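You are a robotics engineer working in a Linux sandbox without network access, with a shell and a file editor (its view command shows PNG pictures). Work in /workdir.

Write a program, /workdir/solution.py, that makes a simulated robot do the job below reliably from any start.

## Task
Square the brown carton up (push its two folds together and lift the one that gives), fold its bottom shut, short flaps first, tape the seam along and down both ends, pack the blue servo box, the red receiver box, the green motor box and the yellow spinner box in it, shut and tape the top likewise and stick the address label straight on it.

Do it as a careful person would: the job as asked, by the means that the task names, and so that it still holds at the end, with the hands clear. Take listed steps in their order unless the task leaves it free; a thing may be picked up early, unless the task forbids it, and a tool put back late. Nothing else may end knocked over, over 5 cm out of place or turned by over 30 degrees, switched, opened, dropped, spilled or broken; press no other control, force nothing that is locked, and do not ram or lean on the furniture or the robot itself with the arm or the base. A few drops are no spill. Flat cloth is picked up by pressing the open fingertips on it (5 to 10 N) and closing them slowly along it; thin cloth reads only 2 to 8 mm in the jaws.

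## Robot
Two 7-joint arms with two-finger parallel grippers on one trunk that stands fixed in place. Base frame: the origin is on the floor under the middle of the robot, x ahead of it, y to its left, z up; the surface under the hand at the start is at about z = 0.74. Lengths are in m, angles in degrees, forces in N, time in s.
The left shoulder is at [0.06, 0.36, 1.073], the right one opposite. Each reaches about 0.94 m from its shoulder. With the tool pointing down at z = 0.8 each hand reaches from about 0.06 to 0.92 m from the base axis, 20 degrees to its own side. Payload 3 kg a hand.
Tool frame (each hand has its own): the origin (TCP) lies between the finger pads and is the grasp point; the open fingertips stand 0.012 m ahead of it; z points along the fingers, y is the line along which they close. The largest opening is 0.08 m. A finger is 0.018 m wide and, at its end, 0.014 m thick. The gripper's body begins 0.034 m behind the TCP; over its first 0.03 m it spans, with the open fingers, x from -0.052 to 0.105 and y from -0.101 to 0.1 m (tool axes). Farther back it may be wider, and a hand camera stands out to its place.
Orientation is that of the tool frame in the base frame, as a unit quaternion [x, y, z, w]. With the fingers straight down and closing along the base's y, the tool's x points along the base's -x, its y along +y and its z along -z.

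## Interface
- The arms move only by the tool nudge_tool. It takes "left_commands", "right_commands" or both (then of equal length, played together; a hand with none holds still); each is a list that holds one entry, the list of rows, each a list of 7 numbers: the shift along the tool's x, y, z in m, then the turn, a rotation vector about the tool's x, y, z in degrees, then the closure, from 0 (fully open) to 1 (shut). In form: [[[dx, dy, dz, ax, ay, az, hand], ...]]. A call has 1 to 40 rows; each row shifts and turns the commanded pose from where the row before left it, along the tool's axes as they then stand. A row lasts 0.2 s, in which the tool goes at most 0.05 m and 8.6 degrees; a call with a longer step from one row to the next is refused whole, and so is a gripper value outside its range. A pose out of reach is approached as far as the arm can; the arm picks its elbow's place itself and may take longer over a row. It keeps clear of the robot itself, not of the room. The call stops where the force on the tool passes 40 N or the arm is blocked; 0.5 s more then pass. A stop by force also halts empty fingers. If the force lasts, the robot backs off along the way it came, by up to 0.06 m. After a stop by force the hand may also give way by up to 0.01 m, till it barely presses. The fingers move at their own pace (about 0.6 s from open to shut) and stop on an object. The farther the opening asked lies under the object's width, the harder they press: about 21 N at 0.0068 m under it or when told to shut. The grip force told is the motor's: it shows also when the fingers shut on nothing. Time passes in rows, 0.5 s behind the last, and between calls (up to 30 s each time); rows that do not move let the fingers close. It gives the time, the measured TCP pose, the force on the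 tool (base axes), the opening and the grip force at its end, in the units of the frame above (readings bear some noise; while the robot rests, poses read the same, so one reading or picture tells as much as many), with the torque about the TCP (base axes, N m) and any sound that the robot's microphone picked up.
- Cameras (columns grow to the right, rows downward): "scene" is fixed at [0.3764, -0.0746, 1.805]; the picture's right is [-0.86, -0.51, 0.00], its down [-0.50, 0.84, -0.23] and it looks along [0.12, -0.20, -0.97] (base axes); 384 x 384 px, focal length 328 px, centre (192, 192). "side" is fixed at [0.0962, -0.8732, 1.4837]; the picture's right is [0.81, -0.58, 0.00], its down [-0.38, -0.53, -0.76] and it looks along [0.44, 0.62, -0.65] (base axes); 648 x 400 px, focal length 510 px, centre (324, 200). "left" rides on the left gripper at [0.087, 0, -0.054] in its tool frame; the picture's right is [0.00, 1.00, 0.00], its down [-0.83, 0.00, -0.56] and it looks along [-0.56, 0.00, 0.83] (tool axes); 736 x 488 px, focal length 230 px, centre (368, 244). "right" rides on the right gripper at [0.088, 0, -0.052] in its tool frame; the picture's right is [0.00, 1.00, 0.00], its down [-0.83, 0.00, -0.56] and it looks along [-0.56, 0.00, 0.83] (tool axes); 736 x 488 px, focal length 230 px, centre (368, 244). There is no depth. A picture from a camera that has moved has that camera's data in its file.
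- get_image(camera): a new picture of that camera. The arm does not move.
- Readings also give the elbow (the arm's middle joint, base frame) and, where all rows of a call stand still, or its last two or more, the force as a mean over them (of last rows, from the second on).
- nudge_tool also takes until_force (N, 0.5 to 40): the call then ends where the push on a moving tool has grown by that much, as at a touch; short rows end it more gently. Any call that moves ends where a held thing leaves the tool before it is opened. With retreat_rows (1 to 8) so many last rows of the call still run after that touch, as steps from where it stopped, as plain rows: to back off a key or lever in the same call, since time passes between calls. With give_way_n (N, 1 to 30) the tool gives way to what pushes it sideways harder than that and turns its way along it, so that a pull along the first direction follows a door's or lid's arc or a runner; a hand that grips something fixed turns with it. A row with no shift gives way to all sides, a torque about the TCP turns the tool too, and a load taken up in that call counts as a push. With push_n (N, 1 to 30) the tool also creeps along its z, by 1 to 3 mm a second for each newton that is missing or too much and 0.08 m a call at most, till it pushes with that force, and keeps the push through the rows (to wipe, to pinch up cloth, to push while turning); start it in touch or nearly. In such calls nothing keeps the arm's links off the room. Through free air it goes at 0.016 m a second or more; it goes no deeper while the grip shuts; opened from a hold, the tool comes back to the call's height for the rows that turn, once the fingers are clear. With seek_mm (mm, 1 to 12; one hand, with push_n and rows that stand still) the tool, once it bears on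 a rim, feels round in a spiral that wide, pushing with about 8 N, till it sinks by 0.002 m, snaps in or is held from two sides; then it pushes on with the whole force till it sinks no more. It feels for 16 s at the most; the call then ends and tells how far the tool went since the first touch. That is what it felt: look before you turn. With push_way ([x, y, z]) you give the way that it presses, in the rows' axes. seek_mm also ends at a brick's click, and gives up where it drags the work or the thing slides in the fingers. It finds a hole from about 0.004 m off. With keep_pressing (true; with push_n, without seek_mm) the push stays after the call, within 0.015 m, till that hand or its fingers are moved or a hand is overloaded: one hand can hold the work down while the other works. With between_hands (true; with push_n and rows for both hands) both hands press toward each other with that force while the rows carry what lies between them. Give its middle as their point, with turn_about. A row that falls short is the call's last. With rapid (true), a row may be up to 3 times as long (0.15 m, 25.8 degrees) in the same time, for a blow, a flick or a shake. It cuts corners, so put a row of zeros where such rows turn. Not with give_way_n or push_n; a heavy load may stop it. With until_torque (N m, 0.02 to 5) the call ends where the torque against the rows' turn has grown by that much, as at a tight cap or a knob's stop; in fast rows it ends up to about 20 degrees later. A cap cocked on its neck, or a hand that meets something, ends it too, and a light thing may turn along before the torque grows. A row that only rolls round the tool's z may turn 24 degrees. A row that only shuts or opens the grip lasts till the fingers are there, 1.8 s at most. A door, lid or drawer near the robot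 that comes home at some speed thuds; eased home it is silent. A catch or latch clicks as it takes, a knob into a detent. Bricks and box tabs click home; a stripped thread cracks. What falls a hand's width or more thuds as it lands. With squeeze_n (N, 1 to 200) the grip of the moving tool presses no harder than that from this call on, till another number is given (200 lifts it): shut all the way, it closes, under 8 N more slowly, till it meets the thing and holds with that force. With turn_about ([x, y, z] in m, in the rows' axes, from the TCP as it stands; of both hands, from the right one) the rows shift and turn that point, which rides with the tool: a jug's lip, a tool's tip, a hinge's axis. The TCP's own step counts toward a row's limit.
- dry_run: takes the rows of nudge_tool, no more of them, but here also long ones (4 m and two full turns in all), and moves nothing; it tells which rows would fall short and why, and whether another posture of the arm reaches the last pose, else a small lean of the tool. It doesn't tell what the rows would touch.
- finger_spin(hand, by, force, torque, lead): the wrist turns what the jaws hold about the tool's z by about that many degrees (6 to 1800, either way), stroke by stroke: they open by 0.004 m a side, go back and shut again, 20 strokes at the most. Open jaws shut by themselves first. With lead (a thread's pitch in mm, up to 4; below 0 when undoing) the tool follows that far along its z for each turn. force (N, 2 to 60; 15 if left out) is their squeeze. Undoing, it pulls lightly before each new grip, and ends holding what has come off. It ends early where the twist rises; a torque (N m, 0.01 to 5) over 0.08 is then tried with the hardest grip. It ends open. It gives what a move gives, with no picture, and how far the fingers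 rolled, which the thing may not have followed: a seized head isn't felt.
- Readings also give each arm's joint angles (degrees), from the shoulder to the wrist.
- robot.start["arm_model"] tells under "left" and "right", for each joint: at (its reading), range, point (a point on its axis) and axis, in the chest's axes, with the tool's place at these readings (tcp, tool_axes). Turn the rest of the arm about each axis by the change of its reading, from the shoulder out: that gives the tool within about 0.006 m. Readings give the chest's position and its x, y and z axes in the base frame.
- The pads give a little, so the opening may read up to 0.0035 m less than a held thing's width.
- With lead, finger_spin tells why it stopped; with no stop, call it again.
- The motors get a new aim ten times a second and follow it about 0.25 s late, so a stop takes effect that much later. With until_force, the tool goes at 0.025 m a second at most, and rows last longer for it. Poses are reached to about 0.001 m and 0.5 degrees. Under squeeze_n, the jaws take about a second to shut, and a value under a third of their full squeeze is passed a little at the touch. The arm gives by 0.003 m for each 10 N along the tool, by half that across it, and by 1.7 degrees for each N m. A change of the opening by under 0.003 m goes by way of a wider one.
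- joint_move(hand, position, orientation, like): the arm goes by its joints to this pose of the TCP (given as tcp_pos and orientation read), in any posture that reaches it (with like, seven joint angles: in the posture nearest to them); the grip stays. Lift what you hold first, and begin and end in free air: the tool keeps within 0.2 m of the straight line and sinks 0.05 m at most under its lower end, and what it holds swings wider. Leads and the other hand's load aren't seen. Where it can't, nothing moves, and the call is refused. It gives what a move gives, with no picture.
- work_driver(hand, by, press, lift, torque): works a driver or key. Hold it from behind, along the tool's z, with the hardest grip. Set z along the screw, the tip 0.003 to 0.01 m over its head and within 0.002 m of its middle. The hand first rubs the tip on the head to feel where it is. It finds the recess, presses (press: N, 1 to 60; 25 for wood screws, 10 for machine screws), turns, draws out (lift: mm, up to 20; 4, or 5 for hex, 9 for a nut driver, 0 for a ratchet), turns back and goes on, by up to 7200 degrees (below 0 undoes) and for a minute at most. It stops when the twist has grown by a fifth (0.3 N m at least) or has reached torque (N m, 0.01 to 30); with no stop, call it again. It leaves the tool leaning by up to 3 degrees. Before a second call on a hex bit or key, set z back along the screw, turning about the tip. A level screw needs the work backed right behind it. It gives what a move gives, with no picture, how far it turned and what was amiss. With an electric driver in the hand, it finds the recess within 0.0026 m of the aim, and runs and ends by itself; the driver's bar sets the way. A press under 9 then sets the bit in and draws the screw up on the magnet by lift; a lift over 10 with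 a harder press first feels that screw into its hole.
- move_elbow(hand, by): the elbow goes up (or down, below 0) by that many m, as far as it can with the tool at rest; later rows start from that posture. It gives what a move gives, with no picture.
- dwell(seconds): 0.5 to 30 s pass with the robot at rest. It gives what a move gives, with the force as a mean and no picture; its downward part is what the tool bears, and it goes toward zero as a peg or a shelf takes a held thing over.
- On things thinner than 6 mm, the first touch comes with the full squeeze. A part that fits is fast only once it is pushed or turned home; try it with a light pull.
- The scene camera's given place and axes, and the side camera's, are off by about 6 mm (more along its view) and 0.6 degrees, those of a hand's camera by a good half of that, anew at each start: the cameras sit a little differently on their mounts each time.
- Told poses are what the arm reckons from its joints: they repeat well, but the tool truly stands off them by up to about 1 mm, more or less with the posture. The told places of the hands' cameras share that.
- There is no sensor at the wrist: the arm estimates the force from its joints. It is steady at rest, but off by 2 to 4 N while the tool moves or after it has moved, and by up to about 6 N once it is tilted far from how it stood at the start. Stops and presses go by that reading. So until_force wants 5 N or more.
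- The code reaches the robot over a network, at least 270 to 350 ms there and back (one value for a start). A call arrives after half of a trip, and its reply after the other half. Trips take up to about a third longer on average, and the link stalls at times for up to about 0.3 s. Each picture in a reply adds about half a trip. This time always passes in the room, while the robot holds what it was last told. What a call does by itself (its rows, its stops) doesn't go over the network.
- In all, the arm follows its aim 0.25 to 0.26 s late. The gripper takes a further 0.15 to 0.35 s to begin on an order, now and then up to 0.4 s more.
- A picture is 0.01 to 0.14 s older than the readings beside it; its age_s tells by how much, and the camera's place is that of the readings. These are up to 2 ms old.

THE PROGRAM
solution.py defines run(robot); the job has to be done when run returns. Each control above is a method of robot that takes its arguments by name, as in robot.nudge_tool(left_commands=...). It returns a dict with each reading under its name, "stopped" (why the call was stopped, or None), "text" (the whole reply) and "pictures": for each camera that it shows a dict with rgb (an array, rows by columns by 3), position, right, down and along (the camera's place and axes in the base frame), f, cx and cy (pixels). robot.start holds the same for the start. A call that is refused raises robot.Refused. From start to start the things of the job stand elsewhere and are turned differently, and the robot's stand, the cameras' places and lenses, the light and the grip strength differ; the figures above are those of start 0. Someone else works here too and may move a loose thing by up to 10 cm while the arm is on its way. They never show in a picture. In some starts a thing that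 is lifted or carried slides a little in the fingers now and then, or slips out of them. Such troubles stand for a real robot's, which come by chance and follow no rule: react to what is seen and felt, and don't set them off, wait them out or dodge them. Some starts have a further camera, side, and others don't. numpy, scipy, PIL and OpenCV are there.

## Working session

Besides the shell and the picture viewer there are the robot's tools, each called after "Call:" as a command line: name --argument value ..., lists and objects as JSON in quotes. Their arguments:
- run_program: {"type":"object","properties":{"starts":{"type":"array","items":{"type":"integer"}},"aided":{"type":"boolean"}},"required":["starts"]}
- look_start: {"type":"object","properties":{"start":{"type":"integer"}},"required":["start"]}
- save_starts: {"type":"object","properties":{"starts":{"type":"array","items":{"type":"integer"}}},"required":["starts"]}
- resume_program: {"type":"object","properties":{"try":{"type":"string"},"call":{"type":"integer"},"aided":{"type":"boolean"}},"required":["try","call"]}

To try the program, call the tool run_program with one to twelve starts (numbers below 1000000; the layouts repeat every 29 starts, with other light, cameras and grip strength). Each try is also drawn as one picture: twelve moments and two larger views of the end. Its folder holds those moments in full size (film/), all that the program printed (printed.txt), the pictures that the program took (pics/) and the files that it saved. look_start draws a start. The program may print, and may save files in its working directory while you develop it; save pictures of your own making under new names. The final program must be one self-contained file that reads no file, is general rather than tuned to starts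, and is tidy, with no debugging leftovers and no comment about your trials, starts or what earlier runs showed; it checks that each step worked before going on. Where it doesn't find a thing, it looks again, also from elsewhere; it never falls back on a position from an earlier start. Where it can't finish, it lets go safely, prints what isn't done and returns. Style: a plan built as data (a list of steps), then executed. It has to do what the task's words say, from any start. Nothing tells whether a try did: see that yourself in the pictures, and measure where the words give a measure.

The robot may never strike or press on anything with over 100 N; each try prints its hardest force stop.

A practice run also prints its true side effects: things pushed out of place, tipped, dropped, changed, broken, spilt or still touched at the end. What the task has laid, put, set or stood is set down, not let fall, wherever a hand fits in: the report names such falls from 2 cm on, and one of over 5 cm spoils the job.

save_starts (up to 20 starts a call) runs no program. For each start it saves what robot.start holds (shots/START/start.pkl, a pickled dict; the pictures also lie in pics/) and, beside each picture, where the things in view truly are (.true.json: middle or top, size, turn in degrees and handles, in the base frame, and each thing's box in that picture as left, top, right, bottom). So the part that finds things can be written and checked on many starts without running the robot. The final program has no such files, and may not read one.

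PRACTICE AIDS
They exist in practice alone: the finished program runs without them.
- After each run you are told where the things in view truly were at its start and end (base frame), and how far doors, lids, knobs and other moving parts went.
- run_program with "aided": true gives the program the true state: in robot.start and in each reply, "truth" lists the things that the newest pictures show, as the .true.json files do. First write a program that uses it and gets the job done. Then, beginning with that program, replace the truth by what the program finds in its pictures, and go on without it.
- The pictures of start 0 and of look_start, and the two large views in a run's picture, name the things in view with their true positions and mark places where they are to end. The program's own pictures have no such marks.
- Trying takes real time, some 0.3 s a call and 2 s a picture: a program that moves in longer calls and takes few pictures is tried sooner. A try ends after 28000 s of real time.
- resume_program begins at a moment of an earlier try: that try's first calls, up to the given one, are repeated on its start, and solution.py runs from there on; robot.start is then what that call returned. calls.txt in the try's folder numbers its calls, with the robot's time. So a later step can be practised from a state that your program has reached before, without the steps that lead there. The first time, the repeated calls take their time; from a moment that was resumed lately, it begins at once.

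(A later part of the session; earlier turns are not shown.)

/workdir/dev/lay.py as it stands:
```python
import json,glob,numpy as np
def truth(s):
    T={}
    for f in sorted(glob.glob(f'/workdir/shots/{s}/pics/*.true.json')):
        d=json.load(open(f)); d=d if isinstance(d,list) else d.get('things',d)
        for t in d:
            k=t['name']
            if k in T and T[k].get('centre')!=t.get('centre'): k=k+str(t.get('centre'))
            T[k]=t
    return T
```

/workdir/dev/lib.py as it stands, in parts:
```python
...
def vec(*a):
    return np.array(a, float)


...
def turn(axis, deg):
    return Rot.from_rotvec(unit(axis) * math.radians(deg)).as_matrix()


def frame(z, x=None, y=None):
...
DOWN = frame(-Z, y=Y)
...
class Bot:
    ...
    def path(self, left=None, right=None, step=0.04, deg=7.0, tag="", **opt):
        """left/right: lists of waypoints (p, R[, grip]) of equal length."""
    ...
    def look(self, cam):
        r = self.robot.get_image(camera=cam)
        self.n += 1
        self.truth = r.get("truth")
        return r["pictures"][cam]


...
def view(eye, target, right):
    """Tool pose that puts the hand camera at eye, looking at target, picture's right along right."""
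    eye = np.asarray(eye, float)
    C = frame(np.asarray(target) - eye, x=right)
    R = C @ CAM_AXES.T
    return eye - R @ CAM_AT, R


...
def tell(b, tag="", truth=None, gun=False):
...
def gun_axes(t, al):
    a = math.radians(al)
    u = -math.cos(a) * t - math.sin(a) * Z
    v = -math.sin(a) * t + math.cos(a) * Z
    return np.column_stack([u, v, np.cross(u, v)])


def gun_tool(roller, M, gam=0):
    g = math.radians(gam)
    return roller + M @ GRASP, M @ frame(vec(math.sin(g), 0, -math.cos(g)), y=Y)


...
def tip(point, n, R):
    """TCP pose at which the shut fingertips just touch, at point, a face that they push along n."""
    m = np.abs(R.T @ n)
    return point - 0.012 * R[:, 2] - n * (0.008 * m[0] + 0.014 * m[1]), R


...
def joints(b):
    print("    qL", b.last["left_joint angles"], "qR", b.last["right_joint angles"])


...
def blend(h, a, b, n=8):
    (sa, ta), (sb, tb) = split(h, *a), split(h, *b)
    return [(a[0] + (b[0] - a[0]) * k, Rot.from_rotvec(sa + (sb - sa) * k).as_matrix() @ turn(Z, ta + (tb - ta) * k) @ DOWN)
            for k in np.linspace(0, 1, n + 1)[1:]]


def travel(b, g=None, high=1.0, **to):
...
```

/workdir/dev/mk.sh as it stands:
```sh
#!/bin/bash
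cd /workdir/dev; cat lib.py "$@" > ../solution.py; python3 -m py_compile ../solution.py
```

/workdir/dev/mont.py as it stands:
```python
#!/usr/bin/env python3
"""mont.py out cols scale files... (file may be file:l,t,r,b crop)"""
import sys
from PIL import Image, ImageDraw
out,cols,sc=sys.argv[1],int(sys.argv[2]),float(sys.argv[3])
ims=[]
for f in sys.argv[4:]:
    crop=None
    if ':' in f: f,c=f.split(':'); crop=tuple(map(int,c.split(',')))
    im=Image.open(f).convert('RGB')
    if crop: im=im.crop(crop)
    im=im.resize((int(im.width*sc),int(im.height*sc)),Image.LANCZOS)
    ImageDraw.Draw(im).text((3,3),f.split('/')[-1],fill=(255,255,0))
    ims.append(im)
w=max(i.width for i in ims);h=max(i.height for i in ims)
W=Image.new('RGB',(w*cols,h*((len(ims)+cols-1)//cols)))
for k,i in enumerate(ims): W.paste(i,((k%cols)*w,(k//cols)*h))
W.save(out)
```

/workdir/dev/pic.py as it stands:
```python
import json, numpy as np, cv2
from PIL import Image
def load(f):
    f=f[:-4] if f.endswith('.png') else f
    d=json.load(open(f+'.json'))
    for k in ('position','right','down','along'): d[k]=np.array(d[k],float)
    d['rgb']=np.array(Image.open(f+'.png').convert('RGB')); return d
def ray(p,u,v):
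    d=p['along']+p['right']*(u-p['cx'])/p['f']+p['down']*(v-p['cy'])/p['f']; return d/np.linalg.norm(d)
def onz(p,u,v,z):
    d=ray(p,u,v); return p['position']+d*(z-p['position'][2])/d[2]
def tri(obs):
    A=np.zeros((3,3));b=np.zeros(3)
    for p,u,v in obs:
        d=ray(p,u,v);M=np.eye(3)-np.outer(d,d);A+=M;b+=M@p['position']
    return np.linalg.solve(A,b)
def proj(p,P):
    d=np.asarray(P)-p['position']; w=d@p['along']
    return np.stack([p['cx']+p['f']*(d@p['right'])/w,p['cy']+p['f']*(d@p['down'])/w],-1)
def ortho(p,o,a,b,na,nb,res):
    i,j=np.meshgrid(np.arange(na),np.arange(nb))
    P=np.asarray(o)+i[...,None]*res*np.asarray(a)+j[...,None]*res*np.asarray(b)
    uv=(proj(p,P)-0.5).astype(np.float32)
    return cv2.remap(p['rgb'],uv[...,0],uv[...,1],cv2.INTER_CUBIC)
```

```bash
cd /workdir; ls runs | tr '\n' ' '; tail -2 runs/036_start10/calls.txt; ls runs/036_start10/pics; ls runs/001*/pics | head -30; python3 - <<'EOF'
import json,glob
for f in sorted(glob.glob('/workdir/shots/10/pics/*.true.json')):
    d=json.load(open(f)); d=d if isinstance(d,list) else d.get('things',d)
    for t in d:
        if any(k in t['name'] for k in ('label','feeder','leaflet','gun')): print(f[-22:],t)
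EOF
```

```text
003_start10 004_start10 005_start10 006_start10 007_start10 008_start10 009_start10 010_start10 011_start10 012_start10 013_start10 014_start10 015_start10 016_start10 017_start10 018_start10 019_start10 020_start10 021_start10 022_start10 023_start10 024_start10 025_start10 026_start10 027_start10 028_start10 029_start10 030_start10 031_start10 032_start1 032_start10 032_start2 032_start3 032_start4 032_start5 033_start10 034_start10 035_start10 036_start10 193 625.4 s nudge_tool
194 625.8 s get_image
214_right.json
214_right.png
215_side.json
215_side.png
236_side.json
236_side.png
239_side.json
239_side.png
245_side.json
245_side.png
247_side.json
247_side.png
ics/000_left.true.json {'name': 'address label', 'centre': [0.743, -0.144, 0.815], 'size': [0.076, 0.114, 0.0], 'yaw': -90.0, 'tilt': 0, 'foot_top_z': [0.814, 0.816], 'box': [214, 203, 286, 267]}
ics/000_left.true.json {'name': 'red tape gun', 'centre': [0.582, -0.66, 0.769], 'size': [0.307, 0.125, 0.058], 'yaw': 10.0, 'tilt': 0, 'foot_top_z': [0.74, 0.798], 'handles': [[0.493, -0.693, 0.769]]}
cs/000_right.true.json {'name': 'address label', 'centre': [0.743, -0.144, 0.815], 'size': [0.076, 0.114, 0.0], 'yaw': -90.0, 'tilt': 0, 'foot_top_z': [0.814, 0.816], 'box': [533, 312, 614, 355]}
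cs/000_right.true.json {'name': 'red tape gun', 'centre': [0.582, -0.66, 0.769], 'size': [0.307, 0.125, 0.058], 'yaw': 10.0, 'tilt': 0, 'foot_top_z': [0.74, 0.798], 'handles': [[0.493, -0.693, 0.769]], 'box': [138, 117, 297, 319]}
cs/000_scene.true.json {'name': 'address label', 'centre': [0.743, -0.144, 0.815], 'size': [0.076, 0.114, 0.0], 'yaw': -90.0, 'tilt': 0, 'foot_top_z': [0.814, 0.816], 'box': [130, 101, 162, 138]}
cs/000_scene.true.json {'name': 'red tape gun', 'centre': [0.582, -0.66, 0.769], 'size': [0.307, 0.125, 0.058], 'yaw': 10.0, 'tilt': 0, 'foot_top_z': [0.74, 0.798], 'handles': [[0.493, -0.693, 0.769]]}
ics/000_side.true.json {'name': 'address label', 'centre': [0.743, -0.144, 0.815], 'size': [0.076, 0.114, 0.0], 'yaw': -90.0, 'tilt': 0, 'foot_top_z': [0.814, 0.816], 'box': [88, 232, 172, 279]}
ics/000_side.true.json {'name': 'red tape gun', 'centre': [0.582, -0.66, 0.769], 'size': [0.307, 0.125, 0.058], 'yaw': 10.0, 'tilt': 0, 'foot_top_z': [0.74, 0.798], 'handles': [[0.493, -0.693, 0.769]], 'box': [201, 85, 277, 133]}ls: cannot access 'runs/001*/pics': No such file or directory
```

View /workdir/runs/036_start10/film.png

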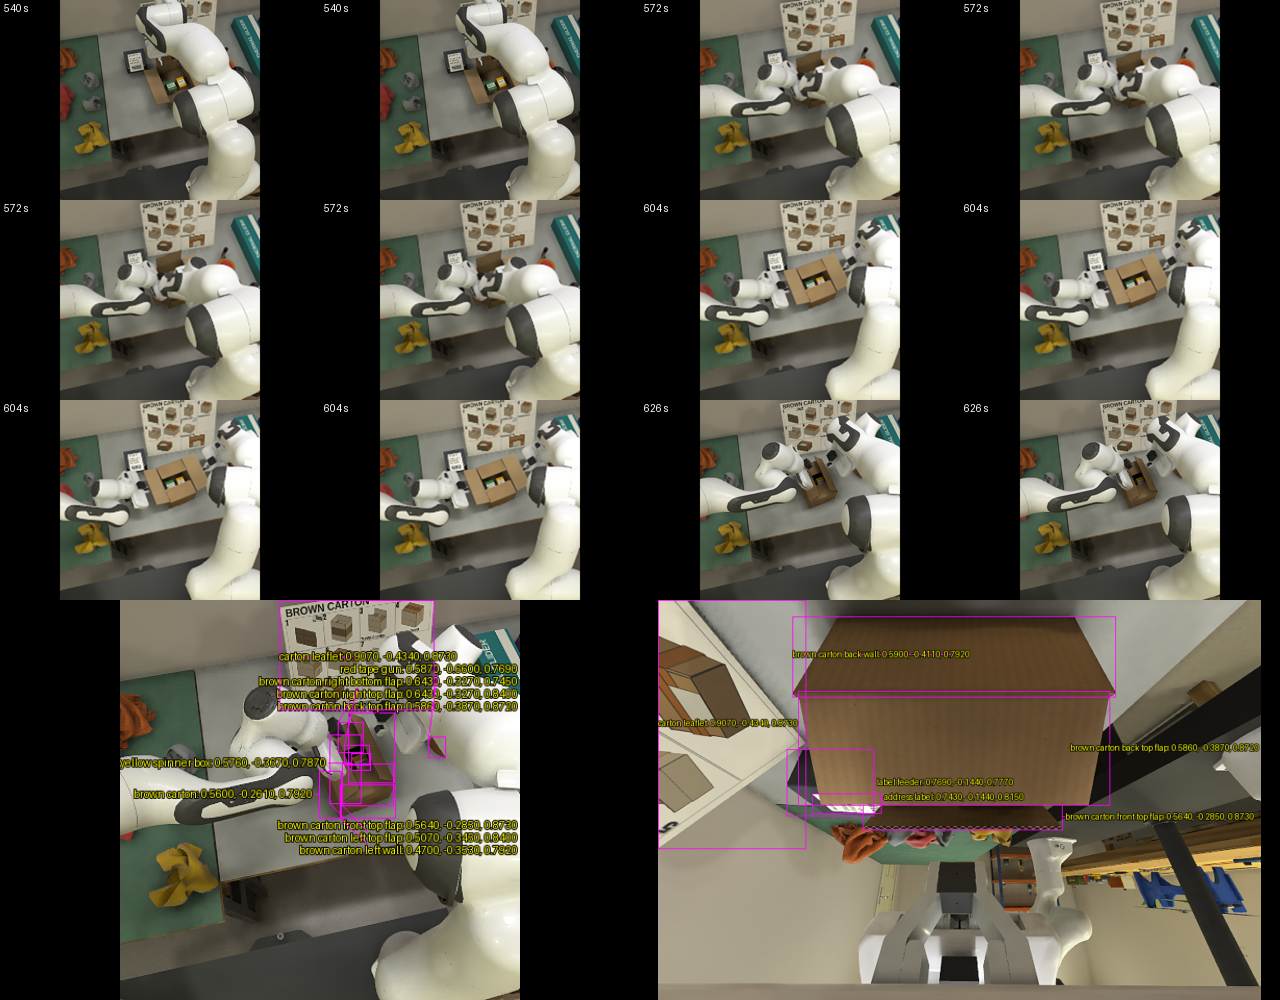

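```bash
cd /workdir/dev; cat > e20.py <<'EOF'

def run(robot):
    b = Bot(robot)
    c=vec(0.575,-0.3355,0.792); t0=turn(Z,9)@X; a0=np.cross(Z,t0)
    top=c[2]+0.0505+0.002
    Rh=turn(Z,9-40)@turn(Y,-30)@DOWN
    Ph=vec(*(c-t0*0.055)[:2],top)
    def hold(up): return tip(Ph+Z*up,-Z,Rh)+(0.0,)
    M=turn(Z,10); roller=vec(0.587,-0.66,0.769)+M@vec(0.1415,-0.0505,0)
    pg,Rg=gun_tool(roller,M)
    travel(b,0.3,right=(vec(0.5,-0.6,1.0),Rg))
    travel(b,0,left=hold(0.085)[:2]); b.path(left=[hold(0.01),hold(-0.005)],step=0.008); tell(b); joints(b)
    b.path(right=[(pg+Z*0.08,Rg,0.3),(pg,Rg,0.3),(pg,Rg,1)],step=0.025)
    b.path(right=[(pg+Z*0.03,Rg,1)],step=0.006)
    b.path(right=[(pg+Z*0.25,Rg,1)],step=0.03); joints(b)
    c=vec(c[0],c[1],0.792+0.0527); t=-t0; H=0.1085; r=0.012; a=np.cross(t,Z)
    def G(s,z,al): return gun_tool(c+t*s+Z*z,gun_axes(t,al))
    def g(seq,**k):
        ok=b.path(right=[G(*s) for s in seq],**k); return ok
    g([(-H-0.05,0.12,100)],step=0.03,deg=5)
    g([(-H-0.03,-0.055,112)],step=0.02,deg=5); joints(b); b.look('side')
    g([(-H-r-0.004,-0.055,112),(-H-r+0.009,-0.055,112)],step=0.003)
    g([(-H-r+0.009,-0.03,112)],step=0.006)
    g([(-H-r+0.009,-0.003,112)],step=0.006)
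    g([(-H-r+0.009,0.004,112),(-H-r+0.009,0.008,110),(-H+0.002,0.009,100)],step=0.003)
    g([(-H+0.07,0.009,85)],step=0.006,deg=3); tell(b)
    R2=turn(t,50)@frame(-Z,x=a)
    def side(up,out=0): return tip(c+a*(0.058+out)+Z*up,-Z,R2)+(1,)
    p,R=b.cmd['left']
    b.path(left=[(p+Z*0.02,R),(p+Z*0.04+a*0.08,R),side(0.03,0.03),side(0.01),side(0.003),side(-0.004)],step=0.02); tell(b)
    g([(0.04,0.009,80),(H-0.03,0.008,70),(H,0.008,60)],step=0.008,deg=3)
    g([(H+r+0.003,0.008,55),(H+r+0.003,-0.004,20)],step=0.004,deg=4); joints(b)
    g([(H+r-0.005,-0.006,20)],step=0.003)
    g([(H+r-0.005,-0.03,20)],step=0.006)
    g([(H+r-0.005,-0.055,20)],step=0.006); joints(b); tell(b); b.look('side')
    g([(H+r+0.004,-0.057,25),(H+r+0.006,-0.057,55)],step=0.004,deg=3)
    g([(H+r+0.05,-0.057,55)],step=0.006)
    g([(H+r+0.06,0.05,62)],step=0.02)
    p,R=b.cmd['left']
    b.path(left=[(p+Z*0.03+a*0.02,R),(p+Z*0.15+a*0.15,R)],step=0.02); tell(b)
    b.path(right=[(vec(0.42,-0.55,1.15),None),(pg+Z*0.25,Rg),(pg+Z*0.02,Rg)],step=0.03)
    b.path(right=[(pg,Rg),(pg,Rg,0.3),(pg+Z*0.15,Rg)],step=0.006)
    travel(b,left=(vec(0.35,0.35,1.1),DOWN))
    travel(b,right=view(vec(0.68,-0.45,0.95),vec(0.907,-0.434,0.873),-Y)); b.look('right')
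    L=vec(0.70,-0.144,0.80)
    travel(b,right=view(L+vec(-0.03,0,0.16),L+X*0.03,-Y)); b.look('right')
    travel(b,right=(vec(0.5,-0.5,1.1),DOWN))
    travel(b,left=view(L+vec(-0.04,0.14,0.06),L,X)); b.look('left')
    b.look('side'); tell(b,'',b.truth,1)
EOF
./mk.sh e20.py
```

```text
(no output)
```

Call:
resume_program --try "036_start10" --call 194 --aided true

```text
start 10: the program ran to its end; ended at 754 s after 36 calls; force stops 2, the hardest at 55 N; side effects: none; picture: runs/037_start10/film.png
truly, at the start (base frame, m): brown carton middle [0.538, -0.269, 0.742], turned -90.0 degrees; blue servo box middle [0.733, -0.023, 0.754], turned -156.0 degrees; brown carton inside top [0.494, -0.269, 0.818], turned -90.0 degrees; red receiver box middle [0.469, -0.076, 0.752], turned -161.0 degrees; green motor box middle [0.393, -0.022, 0.76], turned -1.0 degrees; yellow spinner box middle [0.595, -0.012, 0.758], turned 171.0 degrees; address label middle [0.743, -0.144, 0.815], turned -90.0 degrees; brown carton back bottom flap middle [0.449, -0.419, 0.751], turned to 0.0 degrees (shut 90.0, open 0.0); brown carton back wall middle [0.538, -0.419, 0.751], turned to 178.0 degrees (shut 90.0, open 0.0); brown carton back top flap middle [0.627, -0.419, 0.751], turned to 0.0 degrees (shut 90.0, open 0.0); grey sock middle [0.705, 0.126, 0.771], its own corners (two of the hem, then the upper outer ends) [[0.659, 0.146, 0.743], [0.695, 0.106, 0.754], [0.713, 0.134, 0.741], [0.73, 0.181, 0.742]], the middle of its top edge [0.713, 0.139, 0.83], 22% lying open; red tape gun middle [0.582, -0.66, 0.769], turned 10.0 degrees; grey sock middle [0.561, 0.13, 0.769], its own corners (two of the hem, then the upper outer ends) [[0.535, 0.095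, 0.745], [0.59, 0.147, 0.749], [0.548, 0.166, 0.75], [0.593, 0.171, 0.75]], the middle of its top edge [0.559, 0.091, 0.775], 21% lying open; brown carton front bottom flap middle [0.449, -0.269, 0.742], turned to 0.0 degrees (shut 90.0, open 0.0); brown carton left bottom flap middle [0.453, -0.239, 0.748], turned to 0.0 degrees (shut 90.0, open 0.0); brown carton left wall middle [0.538, -0.239, 0.748], turned to 2.0 degrees (shut 90.0, open 0.0)
truly, at the end (base frame, m): brown carton middle [0.629, 0.102, 0.805], turned -68.0 degrees; blue servo box middle [0.59, 0.049, 0.778], turned 109.0 degrees; brown carton inside top [0.556, 0.078, 0.76], turned -68.0 degrees; red receiver box middle [0.531, -0.002, 0.764], turned -156.0 degrees; green motor box middle [0.583, 0.0, 0.78], turned -153.0 degrees; yellow spinner box middle [0.541, -0.032, 0.803], turned -157.0 degrees; address label middle [0.743, -0.144, 0.815], turned -90.0 degrees; brown carton right top flap middle [0.585, 0.002, 0.845], turned to 86.3 degrees (shut 90.0, open 0.0); brown carton front top flap middle [0.635, 0.094, 0.893], turned to -4.1 degrees (shut 90.0, open 0.0); brown carton right wall middle [0.598, -0.028, 0.792], turned to 87.6 degrees (shut 90.0, open 0.0); label feeder middle [0.769, -0.144, 0.777], turned -90.0 degrees; brown carton back top flap middle [0.48, 0.026, 0.889], turned to -20.5 degrees (shut 90.0, open 0.0); brown carton right bottom flap middle [0.581, 0.012, 0.75], turned to 89.7 degrees (shut 90.0, open 0.0); brown carton left top flap middle [0.537, 0.13, 0.861], turned to 86.0 degrees (shut 90.0, open 0.0); brown carton back wall middle [0.489, 0.04, 0.803], turned to 92.4 degrees (shut 90.0, open 0.0); grey sock middle [0.705, 0.126, 0.771], its own corners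 (two of the hem, then the upper outer ends) [[0.659, 0.146, 0.743], [0.695, 0.106, 0.754], [0.713, 0.134, 0.741], [0.73, 0.181, 0.742]], the middle of its top edge [0.713, 0.139, 0.83], 22% lying open
truly, parts that move: brown carton back bottom flap turns from 90 (shut) to 0 (open) degrees: 0 at the start, 0 to 90 on the way, 89.7 at the end; brown carton back wall turns from 90 (shut) to 0 (open) degrees: 178 at the start, 92.4 to 178 on the way, 92.4 at the end; brown carton back top flap turns from 90 (shut) to 0 (open) degrees: 0 at the start, -77.4 to 90.3 on the way, -20.5 at the end; brown carton front bottom flap turns from 90 (shut) to 0 (open) degrees: 0 at the start, 0 to 90.2 on the way, 89.9 at the end; brown carton left bottom flap turns from 90 (shut) to 0 (open) degrees: 0 at the start, 0 to 90.4 on the way, 90.1 at the end; brown carton left wall turns from 90 (shut) to 0 (open) degrees: 2 at the start, 2 to 87.6 on the way, 87.6 at the end; brown carton right top flap turns from 90 (shut) to 0 (open) degrees: -6.7 at the start, -6.7 to 149.2 on the way, 86.3 at the end; brown carton front top flap turns from 90 (shut) to 0 (open) degrees: -70.7 at the start, -85.8 to 90.3 on the way, -4.1 at the end
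t hand out of reach, approached as far as the arm can: row 1 (row 1: the arm is stretched; short by 0.01 m and 2.0 degrees)']
    qL [55.8, 57.9, 2.7, 68.6, -32.3, 29.1, 50.8] qR [-18.7, 62.3, -10.1, 25.8, 47.6, 136.5, 33.4]
[10] t655 |R 695,-442,1065 e-31,-40,32 F1,0,-3 w21.9
   SHORT ['right hand out of reach, approached as far as the arm can: row 10 (row 10: the arm is stretched; short by 0.004 m and 1.0 degrees)']
[11] t662 |R 783,-300,976 e-1,-2,0 F9,-4,-1 w22.0
[12] t664 |R 784,-299,1002 e0,-1,-0 F9,-2,-3 w22.0
[13] t669 |R 744,-304,1032 e0,0,0 F2,1,-2 w21.9
[14] t674 |R 629,-323,1043 e0,0,0 F2,1,-2 w21.9
   T : C[0.535, -0.257, 0.792] y20 t90 Bt=90 Bw=92 Fb=90 Ft=90 Lb=90 Lt=90 Lw=88 Rt=90 
[15] t678 |L 570,-236,907 e5,33,52 F-2,4,7 w11.2 STOP stopped in row 16 (left hand): the force on the tool passed its limit at 55 N (the readings are from after the
   T : C[0.612, -0.266, 0.792] y-55 t90 Bt=44 Bw=92 Fb=90 Ft=17 Lb=90 Lt=88 Lw=88 Rt=88 
[16] t684 |R 405,-363,1032 e2,-4,1 F4,2,-1 w21.9
[17] t693 |R 293,-385,938 e3,-9,2 F6,1,4 w22.0
    qL [4.9, 61.9, 49.0, 93.4, -48.4, 3.5, -9.9] qR [-131.4, 50.8, 75.5, 156.4, 9.0, 79.9, -22.0]
[18] t694 |R 299,-383,937 e1,-8,3 F1,1,7 w22.0
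[19] t696 |R 300,-384,914 e2,-9,4 F-1,1,8 w24.3
[20] t698 |R 300,-387,890 e2,-12,5 F-0,0,13 w27.0
    qL [4.9, 61.9, 49.0, 93.3, -48.4, 3.5, -9.9] qR [-122.1, 54.0, 64.7, 153.1, 4.7, 75.0, -26.2]
   T : C[0.579, -0.285, 0.792] y-77 t90 Bt=-77 Bw=92 Fb=90 Ft=1 Lb=90 Lt=87 Lw=88 Rt=104 
[22] t705 |R 373,-372,965 e2,-8,5 F-2,3,16 w30.6
[23] t708 |R 328,-377,964 e1,-7,4 F1,3,12 w31.4
[24] t710 |R 340,-370,1078 e2,-1,2 F1,2,-2 w21.9
[25] t713 |L 550,-92,1051 e4,-3,-6 F-6,-3,-3 w3.0
   T : C[0.58, -0.132, 0.938] y-77 t113 Bt=-22 Bw=92 Fb=90 Ft=-22 Lb=90 Lt=87 Lw=88 Rt=88 
[26] t720 |R 543,-706,807 e-2,-21,22 F-0,1,-4 w21.9
[27] t728 |R 542,-699,937 e-4,-14,22 F-1,1,-1 w55.9
[28] t732 |L 370,353,1096 e20,3,-4 F-0,-1,-5 w3.2
[29] t737 |R 706,-513,1012 e-49,-69,132 F-0,-0,3 w55.9
   SHORT ['right hand out of reach, approached as far as the arm can: row 21 (row 21: joint 2, 5 at its end (1 is at the shoulder); short by 0.008 m and 5.0 degrees)']
[31] t741 |R 665,-144,857 e1,0,-0 F0,1,1 w55.9
[33] t748 |R 499,-499,1099 e-1,1,-1 F-0,2,-0 w55.9
[34] t752 |L 687,-106,989 e3,-3,126 F-2,-1,-0 w0.0 STOP stopped in row 19 (left hand): the force on the tool passed its limit at 40 N (the readings are from after the
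   T : C[0.629, 0.102, 0.805] y-68 t90 Bt=-20 Bw=92 Ft=-4 Lt=86 Rb=90 Rt=86 Rw=88
```

```bash
cd /workdir; head -24 runs/037_start10/printed.txt | cut -c1-220; ls runs/037_start10/pics
```

```text
[1] t630 |R 500,-599,1001 e-0,1,1 F1,1,1 w56.2
[2] t634 |L 516,-341,944 e0,-0,0 F-2,-1,0 w79.6
[3] t637 |L 516,-342,860 e0,-1,6 F-1,-2,9 w79.0
   T : C[0.557, -0.266, 0.792] y11 t90 Bb=90 Bt=90 Bw=92 Fb=90 Ft=89 Lb=90 Lt=90 Lw=88 Rt=90 
    qL [55.7, 57.9, 2.9, 68.6, -32.3, 29.0, 50.6] qR [-2.4, -3.3, -26.0, 133.2, -1.8, 49.6, -37.4]
[4] t641 |R 545,-685,766 e0,-0,1 F1,1,0 w21.9
[5] t643 |R 546,-685,796 e1,0,1 F0,1,-5 w21.9
[6] t646 |R 545,-685,1016 e-0,0,1 F0,1,-4 w21.9
    qL [55.8, 57.9, 2.8, 68.6, -32.3, 29.0, 50.8] qR [-7.2, 10.4, -27.7, 115.1, 5.5, 55.8, -47.9]
[7] t650 |R 681,-467,1086 e-114,-170,-58 F0,2,-4 w21.9
   SHORT ['right hand out of reach, approached as far as the arm can: row 15 (row 15: the arm is stretched; short by 0.01 m and 2.0 degrees)']
[8] t651 |R 685,-461,1080 e-125,-167,129 F1,1,-4 w21.9
   SHORT ['right hand out of reach, approached as far as the arm can: row 1 (row 1: the arm is stretched; short by 0.01 m and 2.0 degrees)']
    qL [55.8, 57.9, 2.7, 68.6, -32.3, 29.1, 50.8] qR [-18.7, 62.3, -10.1, 25.8, 47.6, 136.5, 33.4]
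[10] t655 |R 695,-442,1065 e-31,-40,32 F1,0,-3 w21.9
   SHORT ['right hand out of reach, approached as far as the arm can: row 10 (row 10: the arm is stretched; short by 0.004 m and 1.0 degrees)']
[11] t662 |R 783,-300,976 e-1,-2,0 F9,-4,-1 w22.0
[12] t664 |R 784,-299,1002 e0,-1,-0 F9,-2,-3 w22.0
[13] t669 |R 744,-304,1032 e0,0,0 F2,1,-2 w21.9
[14] t674 |R 629,-323,1043 e0,0,0 F2,1,-2 w21.9
   T : C[0.535, -0.257, 0.792] y20 t90 Bt=90 Bw=92 Fb=90 Ft=90 Lb=90 Lt=90 Lw=88 Rt=90 
[15] t678 |L 570,-236,907 e5,33,52 F-2,4,7 w11.2 STOP stopped in row 16 (left hand): the force on the tool passed its limit at 55 N (the readings are from after the
   T : C[0.612, -0.266, 0.792] y-55 t90 Bt=44 Bw=92 Fb=90 Ft=17 Lb=90 Lt=88 Lw=88 Rt=88 
[16] t684 |R 405,-363,1032 e2,-4,1 F4,2,-1 w21.9
248_side.json
248_side.png
258_side.json
258_side.png
271_side.json
271_side.png
281_right.json
281_right.png
283_right.json
283_right.png
287_left.json
287_left.png
288_side.json
288_side.png
```

```bash
cd /workdir; r=runs/037_start10; python3 dev/mont.py /tmp/m.png 2 1.0 $(ls $r/pics/*_right.png | tail -2) $(ls $r/pics/*_left.png | tail -1) $(ls $r/pics/*_side.png | tail -1); grep -h "q[LR]" runs/022_start10/printed.txt runs/027_start10/printed.txt | tail -5
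```

```text
    qL [8.6, 39.4, 42.2, 96.1, -4.9, 32.5, -47.0] qR [-6.6, 5.9, -8.4, 126.6, 34.5, 60.9, -125.8]
    qL [52.3, 41.2, 4.0, 88.2, -25.9, 22.9, 35.8] qR [-18.2, -2.9, -10.4, 133.3, -0.7, 49.4, -38.2]
    qL [52.3, 41.2, 4.0, 88.3, -25.9, 23.0, 35.9] qR [-22.6, 9.0, -12.0, 115.8, 1.9, 55.5, -45.6]
    qL [0.6, 63.2, 57.6, 94.2, -26.0, 11.8, -40.3] qR [-32.7, -12.7, -7.1, 166.4, 51.1, 105.9, -49.1]
    qL [0.6, 63.2, 57.5, 94.1, -26.0, 11.7, -40.3] qR [-30.6, 1.1, -6.1, 163.5, 52.3, 99.8, -57.2]
```

View /tmp/m.png

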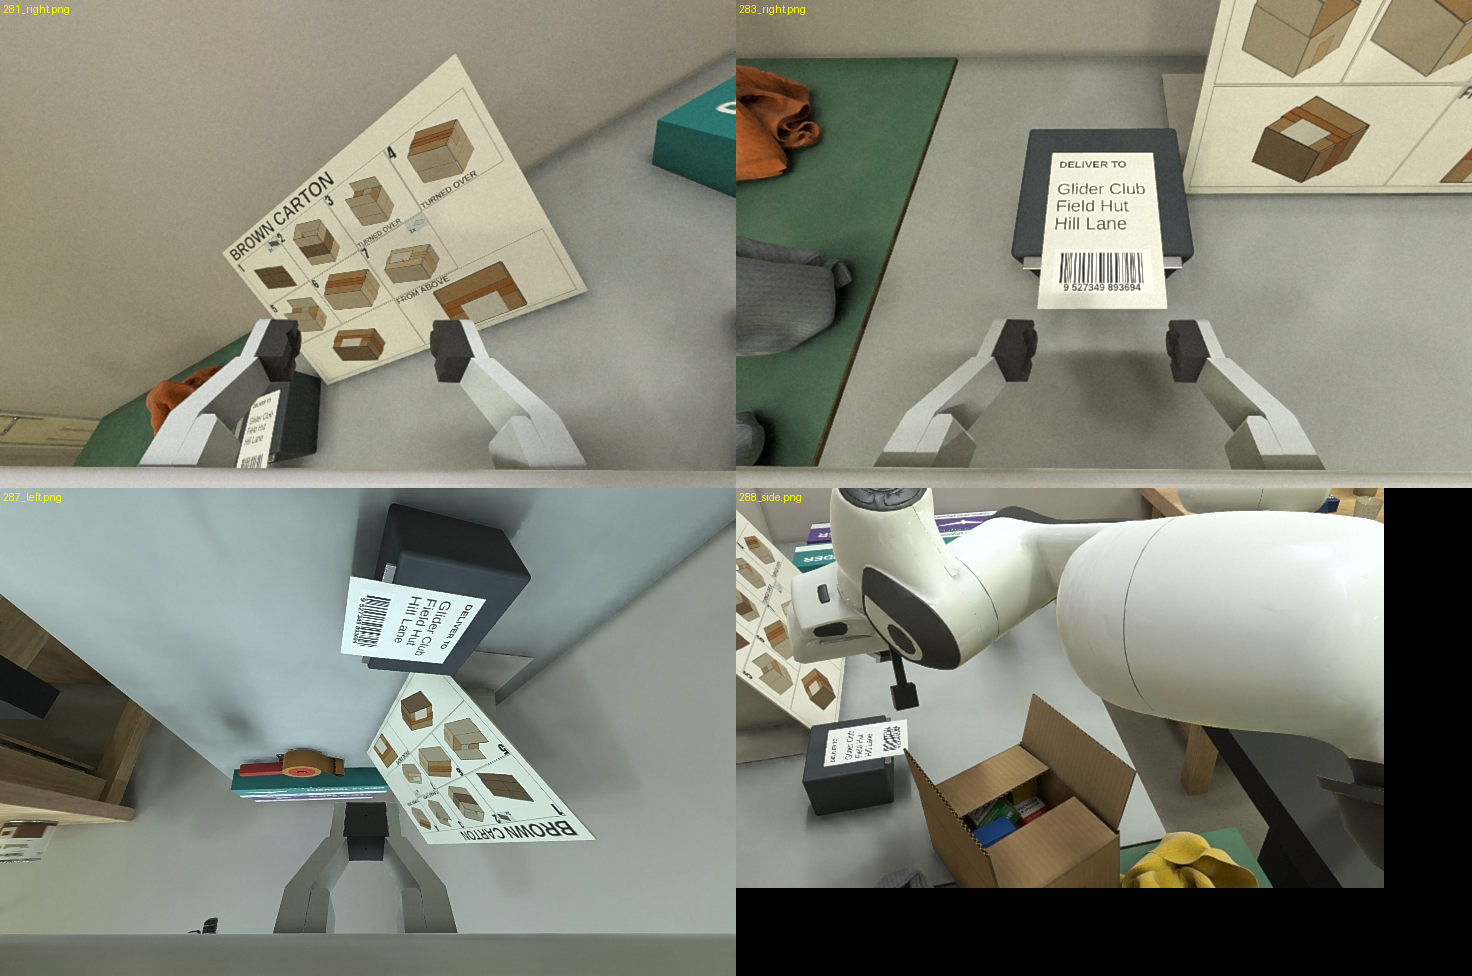

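```bash
cd /workdir/dev; cat > map.py <<'EOF'
import sys,pickle,numpy as np,cv2
from lay import truth
from pic import *
from PIL import Image,ImageDraw
res=0.0025
def tile(s):
    T=truth(s)
    p=load(f'/workdir/shots/{s}/pics/000_scene.png')
    o=np.array([1.05,0.2,0.74])
    im=ortho(p,o,[0,-1,0],[-1,0,0],int(1.05/res),int(0.8/res),res).copy()
    px=lambda P:(int((o[1]-P[1])/res),int((o[0]-P[0])/res))
    for x in np.arange(0.3,1.05,0.1): cv2.line(im,px((x,0.2)),px((x,-0.85)),(90,90,200),1)
    for y in np.arange(-0.8,0.2,0.1): cv2.line(im,px((0.25,y)),px((1.05,y)),(90,90,200) if abs(y+0.3)>0.01 else (0,0,255),1)
    def rect(c,yaw,a,b,col):
        u=np.array([np.cos(np.radians(yaw)),np.sin(np.radians(yaw))]);v=np.array([-u[1],u[0]])
        P=[np.array(c[:2])+u*a*i/2+v*b*j/2 for i,j in((1,1),(1,-1),(-1,-1),(-1,1))]
        cv2.polylines(im,[np.array([px(q) for q in P])],True,col,2)
    for k,t in T.items():
        if k.endswith(' box'): rect(t['centre'],t['yaw'],*t['size'][:2],(255,0,255))
        if k=='red tape gun': rect(t['centre'],t['yaw'],*t['size'][:2],(255,0,0))
        if k=='address label':
            u=np.array([-np.sin(np.radians(t['yaw'])),np.cos(np.radians(t['yaw']))])
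            rect(np.array(t['centre'][:2])+u*0.026,t['yaw'],0.12,0.118,(0,255,255)); rect(t['centre'],t['yaw'],0.076,0.114,(255,255,255))
        if k=='brown carton':
            u=np.array([np.cos(np.radians(t['yaw'])),np.sin(np.radians(t['yaw']))])
            rect(np.array(t['centre'][:2])+u*0.075,t['yaw'],0.36,0.25,(255,255,0))
    cv2.putText(im,str(s),(5,22),0,0.8,(255,255,0),2)
    return im
S=list(map(int,sys.argv[1:]))
ims=[tile(s) for s in S]
while len(ims)%4: ims.append(ims[0]*0)
Image.fromarray(np.vstack([np.hstack(ims[i:i+4]) for i in range(0,len(ims),4)])).save('/tmp/m.png')
EOF
python3 map.py 0 1 2 3 4 5 6 7 8 9 10 11 12 13 14 15; cp /tmp/m.png /tmp/m1.png;  python3 map.py 16 17 18 19 20 21 22 23 24 25 26 27 28
```

```text
(no output)
```

View /tmp/m1.png

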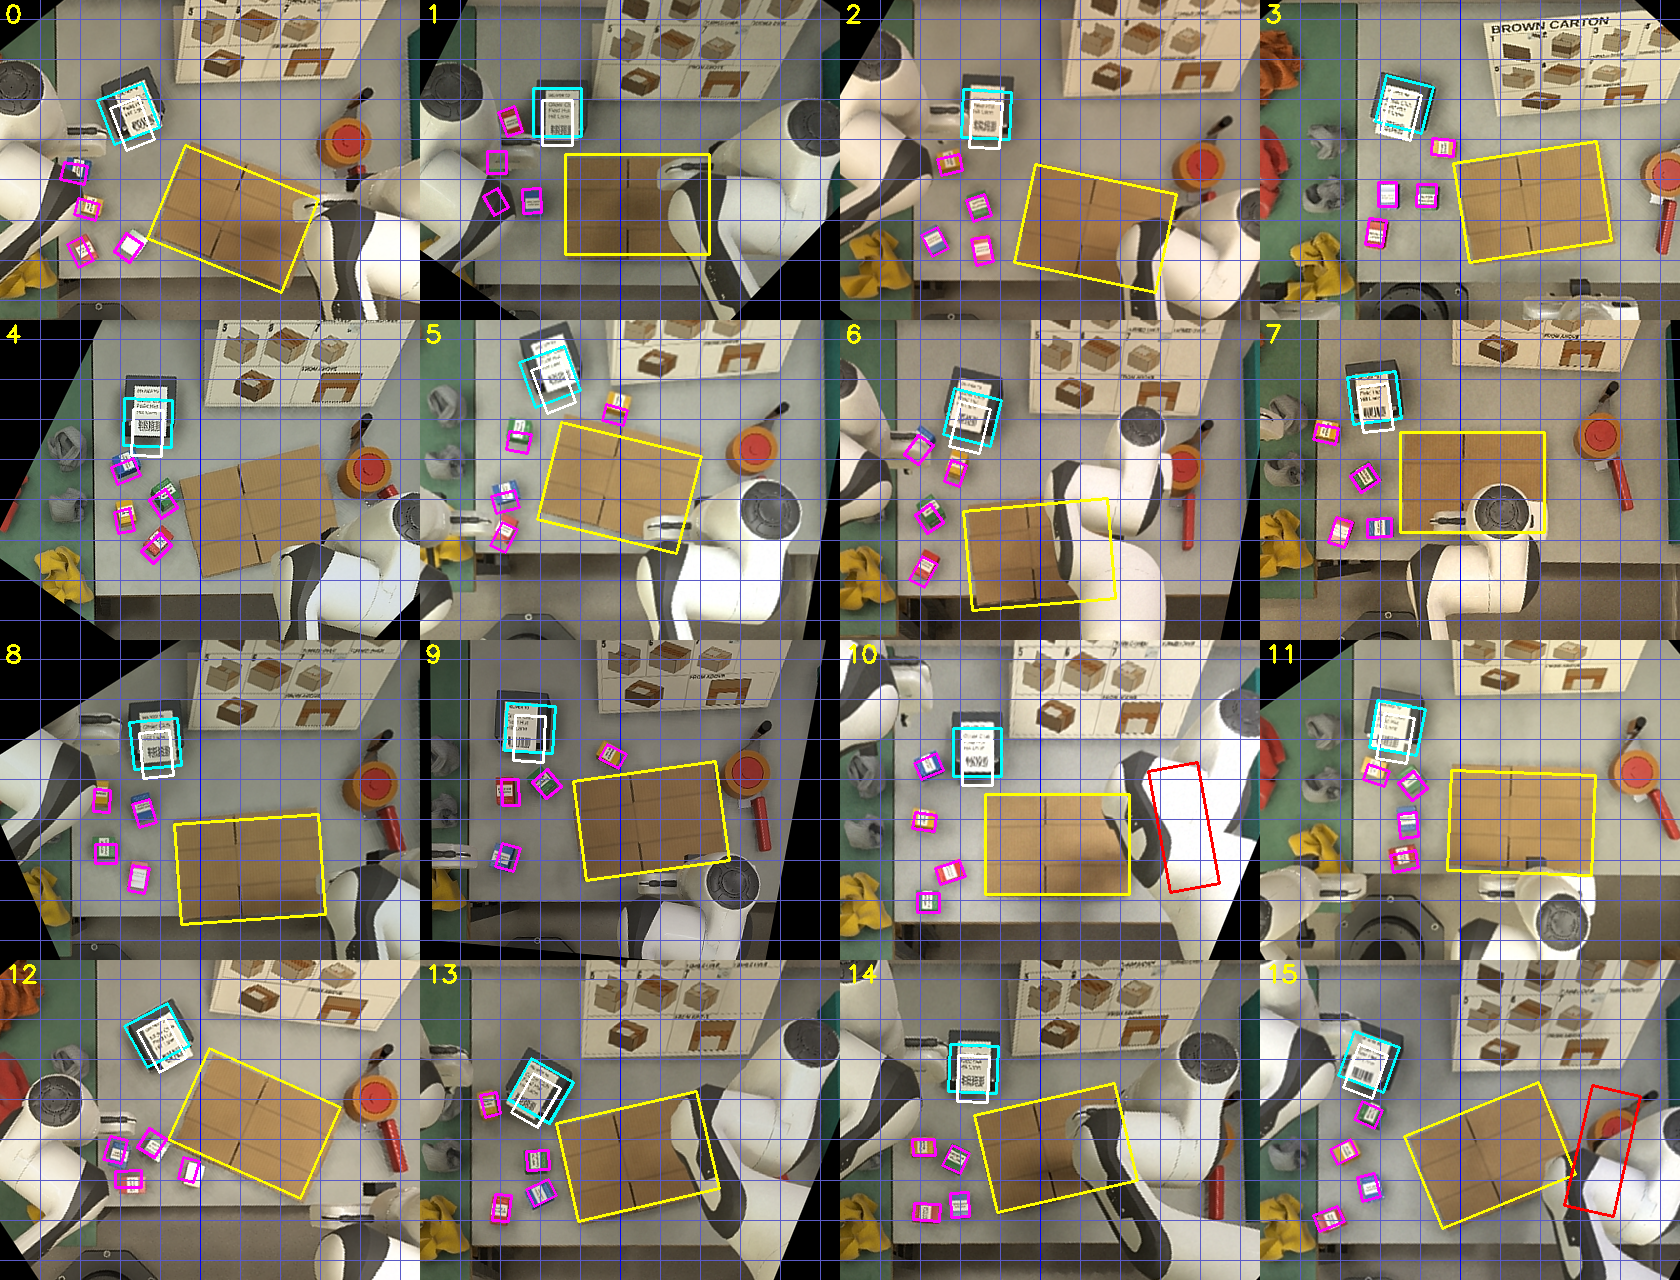

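View /tmp/m.png

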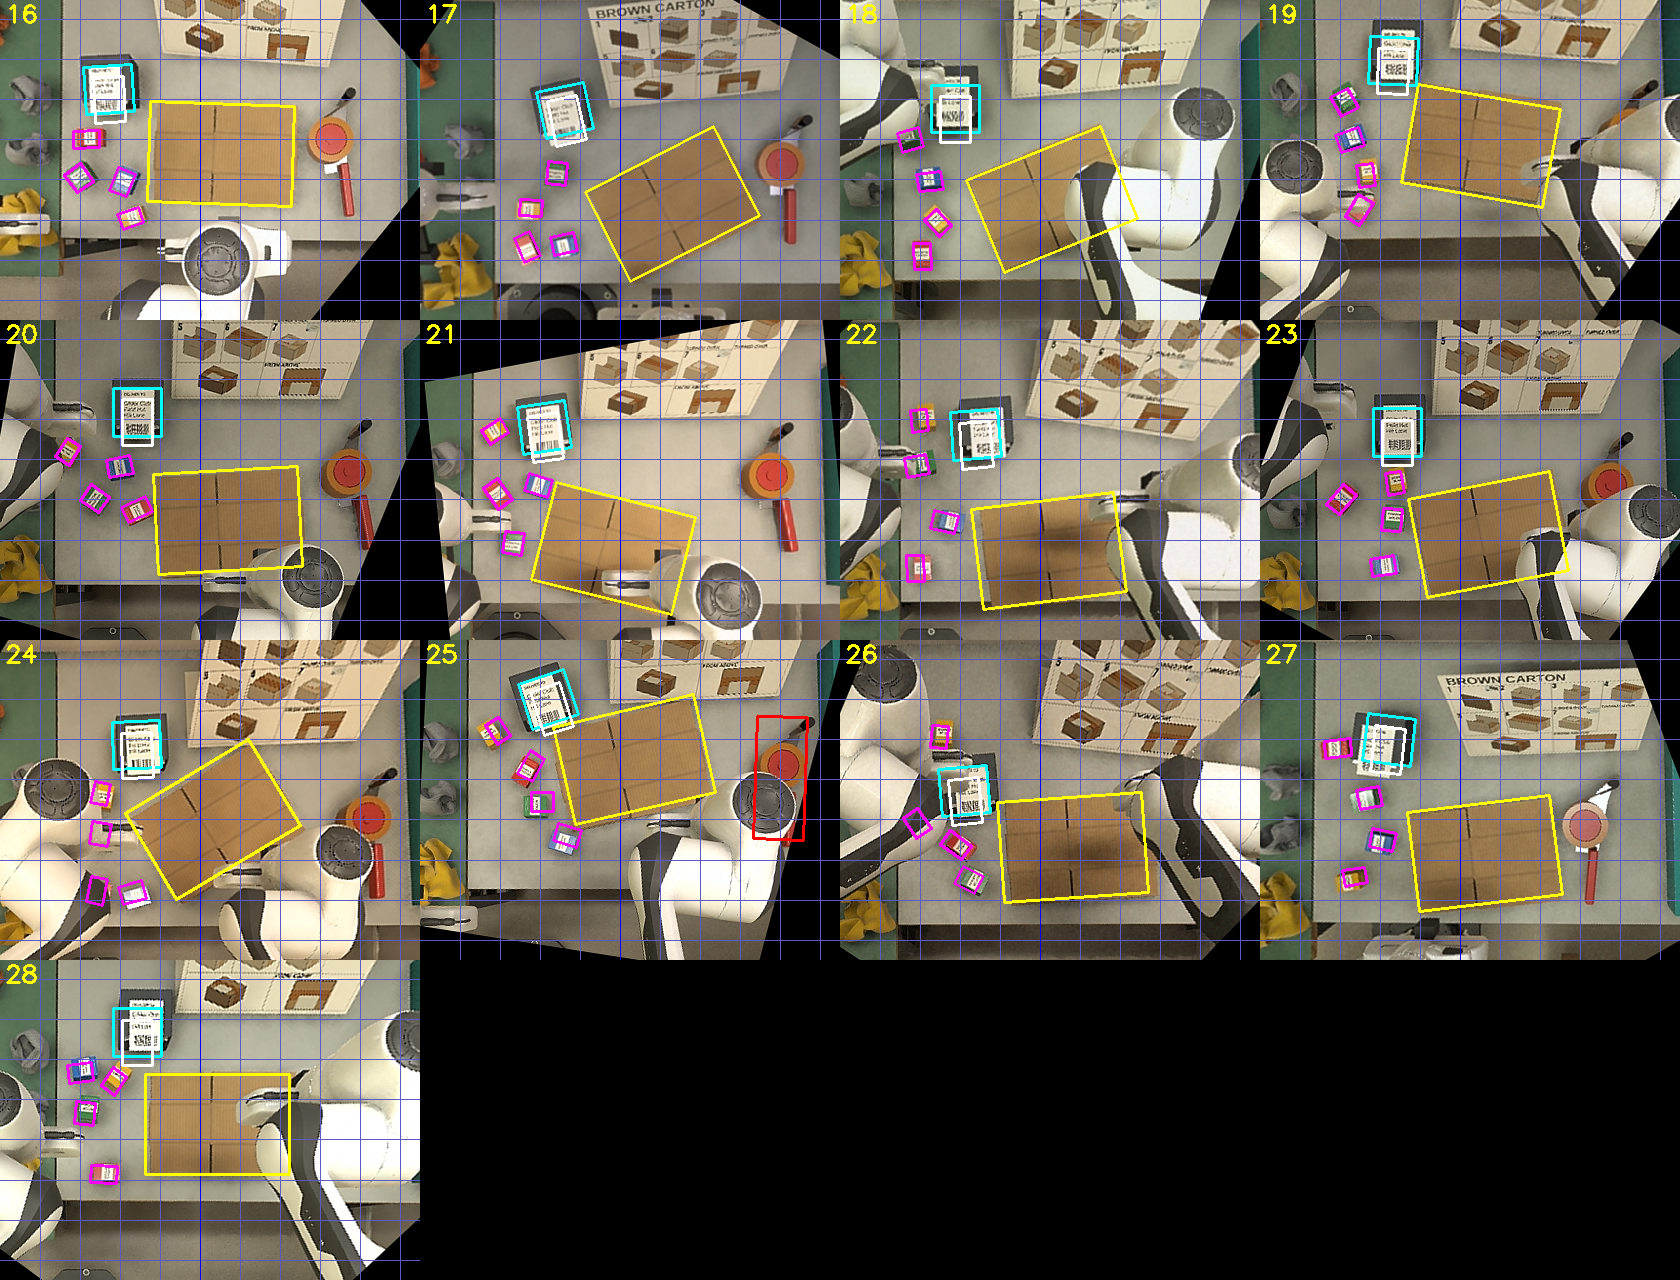

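```bash
cd /workdir/dev; cat > e21.py <<'EOF'

def run(robot):
    b = Bot(robot)
    t0=turn(Z,11)@X
    M=turn(Z,10); roller=vec(0.587,-0.66,0.769)+M@vec(0.1415,-0.0505,0)
    pg,Rg=gun_tool(roller,M)
    c=vec(0.5717,-0.3414,0.792+0.0527); t=-t0; H=0.1085; r=0.012; a=np.cross(t,Z)
    def G(s,z,al): return gun_tool(c+t*s+Z*z,gun_axes(t,al))
    def g(seq,**k):
        assert b.path(right=[G(*s) for s in seq],**k)
    e=G(-H-0.03,0.04,100)
    assert b.path(right=blend('right',b.cmd['right'],(e[0]-a*0.16+t*0.1,e[1]))+[(e[0]-a*0.1,e[1]),e],step=0.03,deg=5); joints(b)
    g([(-H-0.03,-0.055,112)],step=0.02,deg=5); joints(b); b.look('side')
    g([(-H-r-0.004,-0.055,112),(-H-r+0.009,-0.055,112)],step=0.003); tell(b)
    g([(-H-r+0.009,-0.03,112)],step=0.006)
    g([(-H-r+0.009,-0.003,112)],step=0.006)
    g([(-H-r+0.009,0.004,112),(-H-r+0.009,0.008,110),(-H+0.002,0.009,100)],step=0.003)
    g([(-H+0.07,0.009,85)],step=0.006,deg=3); tell(b)
    R2=turn(t,50)@frame(-Z,x=a)
    def side(up,out=0): return tip(c+a*(0.058+out)+Z*up,-Z,R2)+(1,)
    p,R=b.cmd['left']
    assert b.path(left=[(p+Z*0.05,R),(p+Z*0.07+a*0.08,R),side(0.05,0.03),side(0.01),side(0.003),side(-0.004)],step=0.02); tell(b)
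    g([(0.04,0.009,80),(H-0.03,0.008,70),(H,0.008,60)],step=0.008,deg=3); tell(b)
    g([(H+r+0.003,0.008,55),(H+r+0.003,-0.004,20)],step=0.004,deg=4); joints(b)
    g([(H+r-0.005,-0.006,20)],step=0.003)
    g([(H+r-0.005,-0.03,20)],step=0.006)
    g([(H+r-0.005,-0.055,20)],step=0.006); joints(b); tell(b); b.look('side')
    g([(H+r+0.004,-0.057,25),(H+r+0.006,-0.057,55)],step=0.004,deg=3)
    g([(H+r+0.05,-0.057,55)],step=0.006)
    g([(H+r+0.06,0.05,62)],step=0.02)
    p,R=b.cmd['left']
    b.path(left=[(p+Z*0.03+a*0.02,R),(p+Z*0.15+a*0.15,R)],step=0.02); tell(b)
    b.path(right=[(vec(0.42,-0.55,1.15),None),(pg+Z*0.25,Rg),(pg+Z*0.02,Rg)],step=0.03)
    b.path(right=[(pg,Rg),(pg,Rg,0.3),(pg+Z*0.15,Rg)],step=0.006)
    b.look('side'); tell(b,'',b.truth,1)
EOF
./mk.sh e21.py
```

```text
(no output)
```

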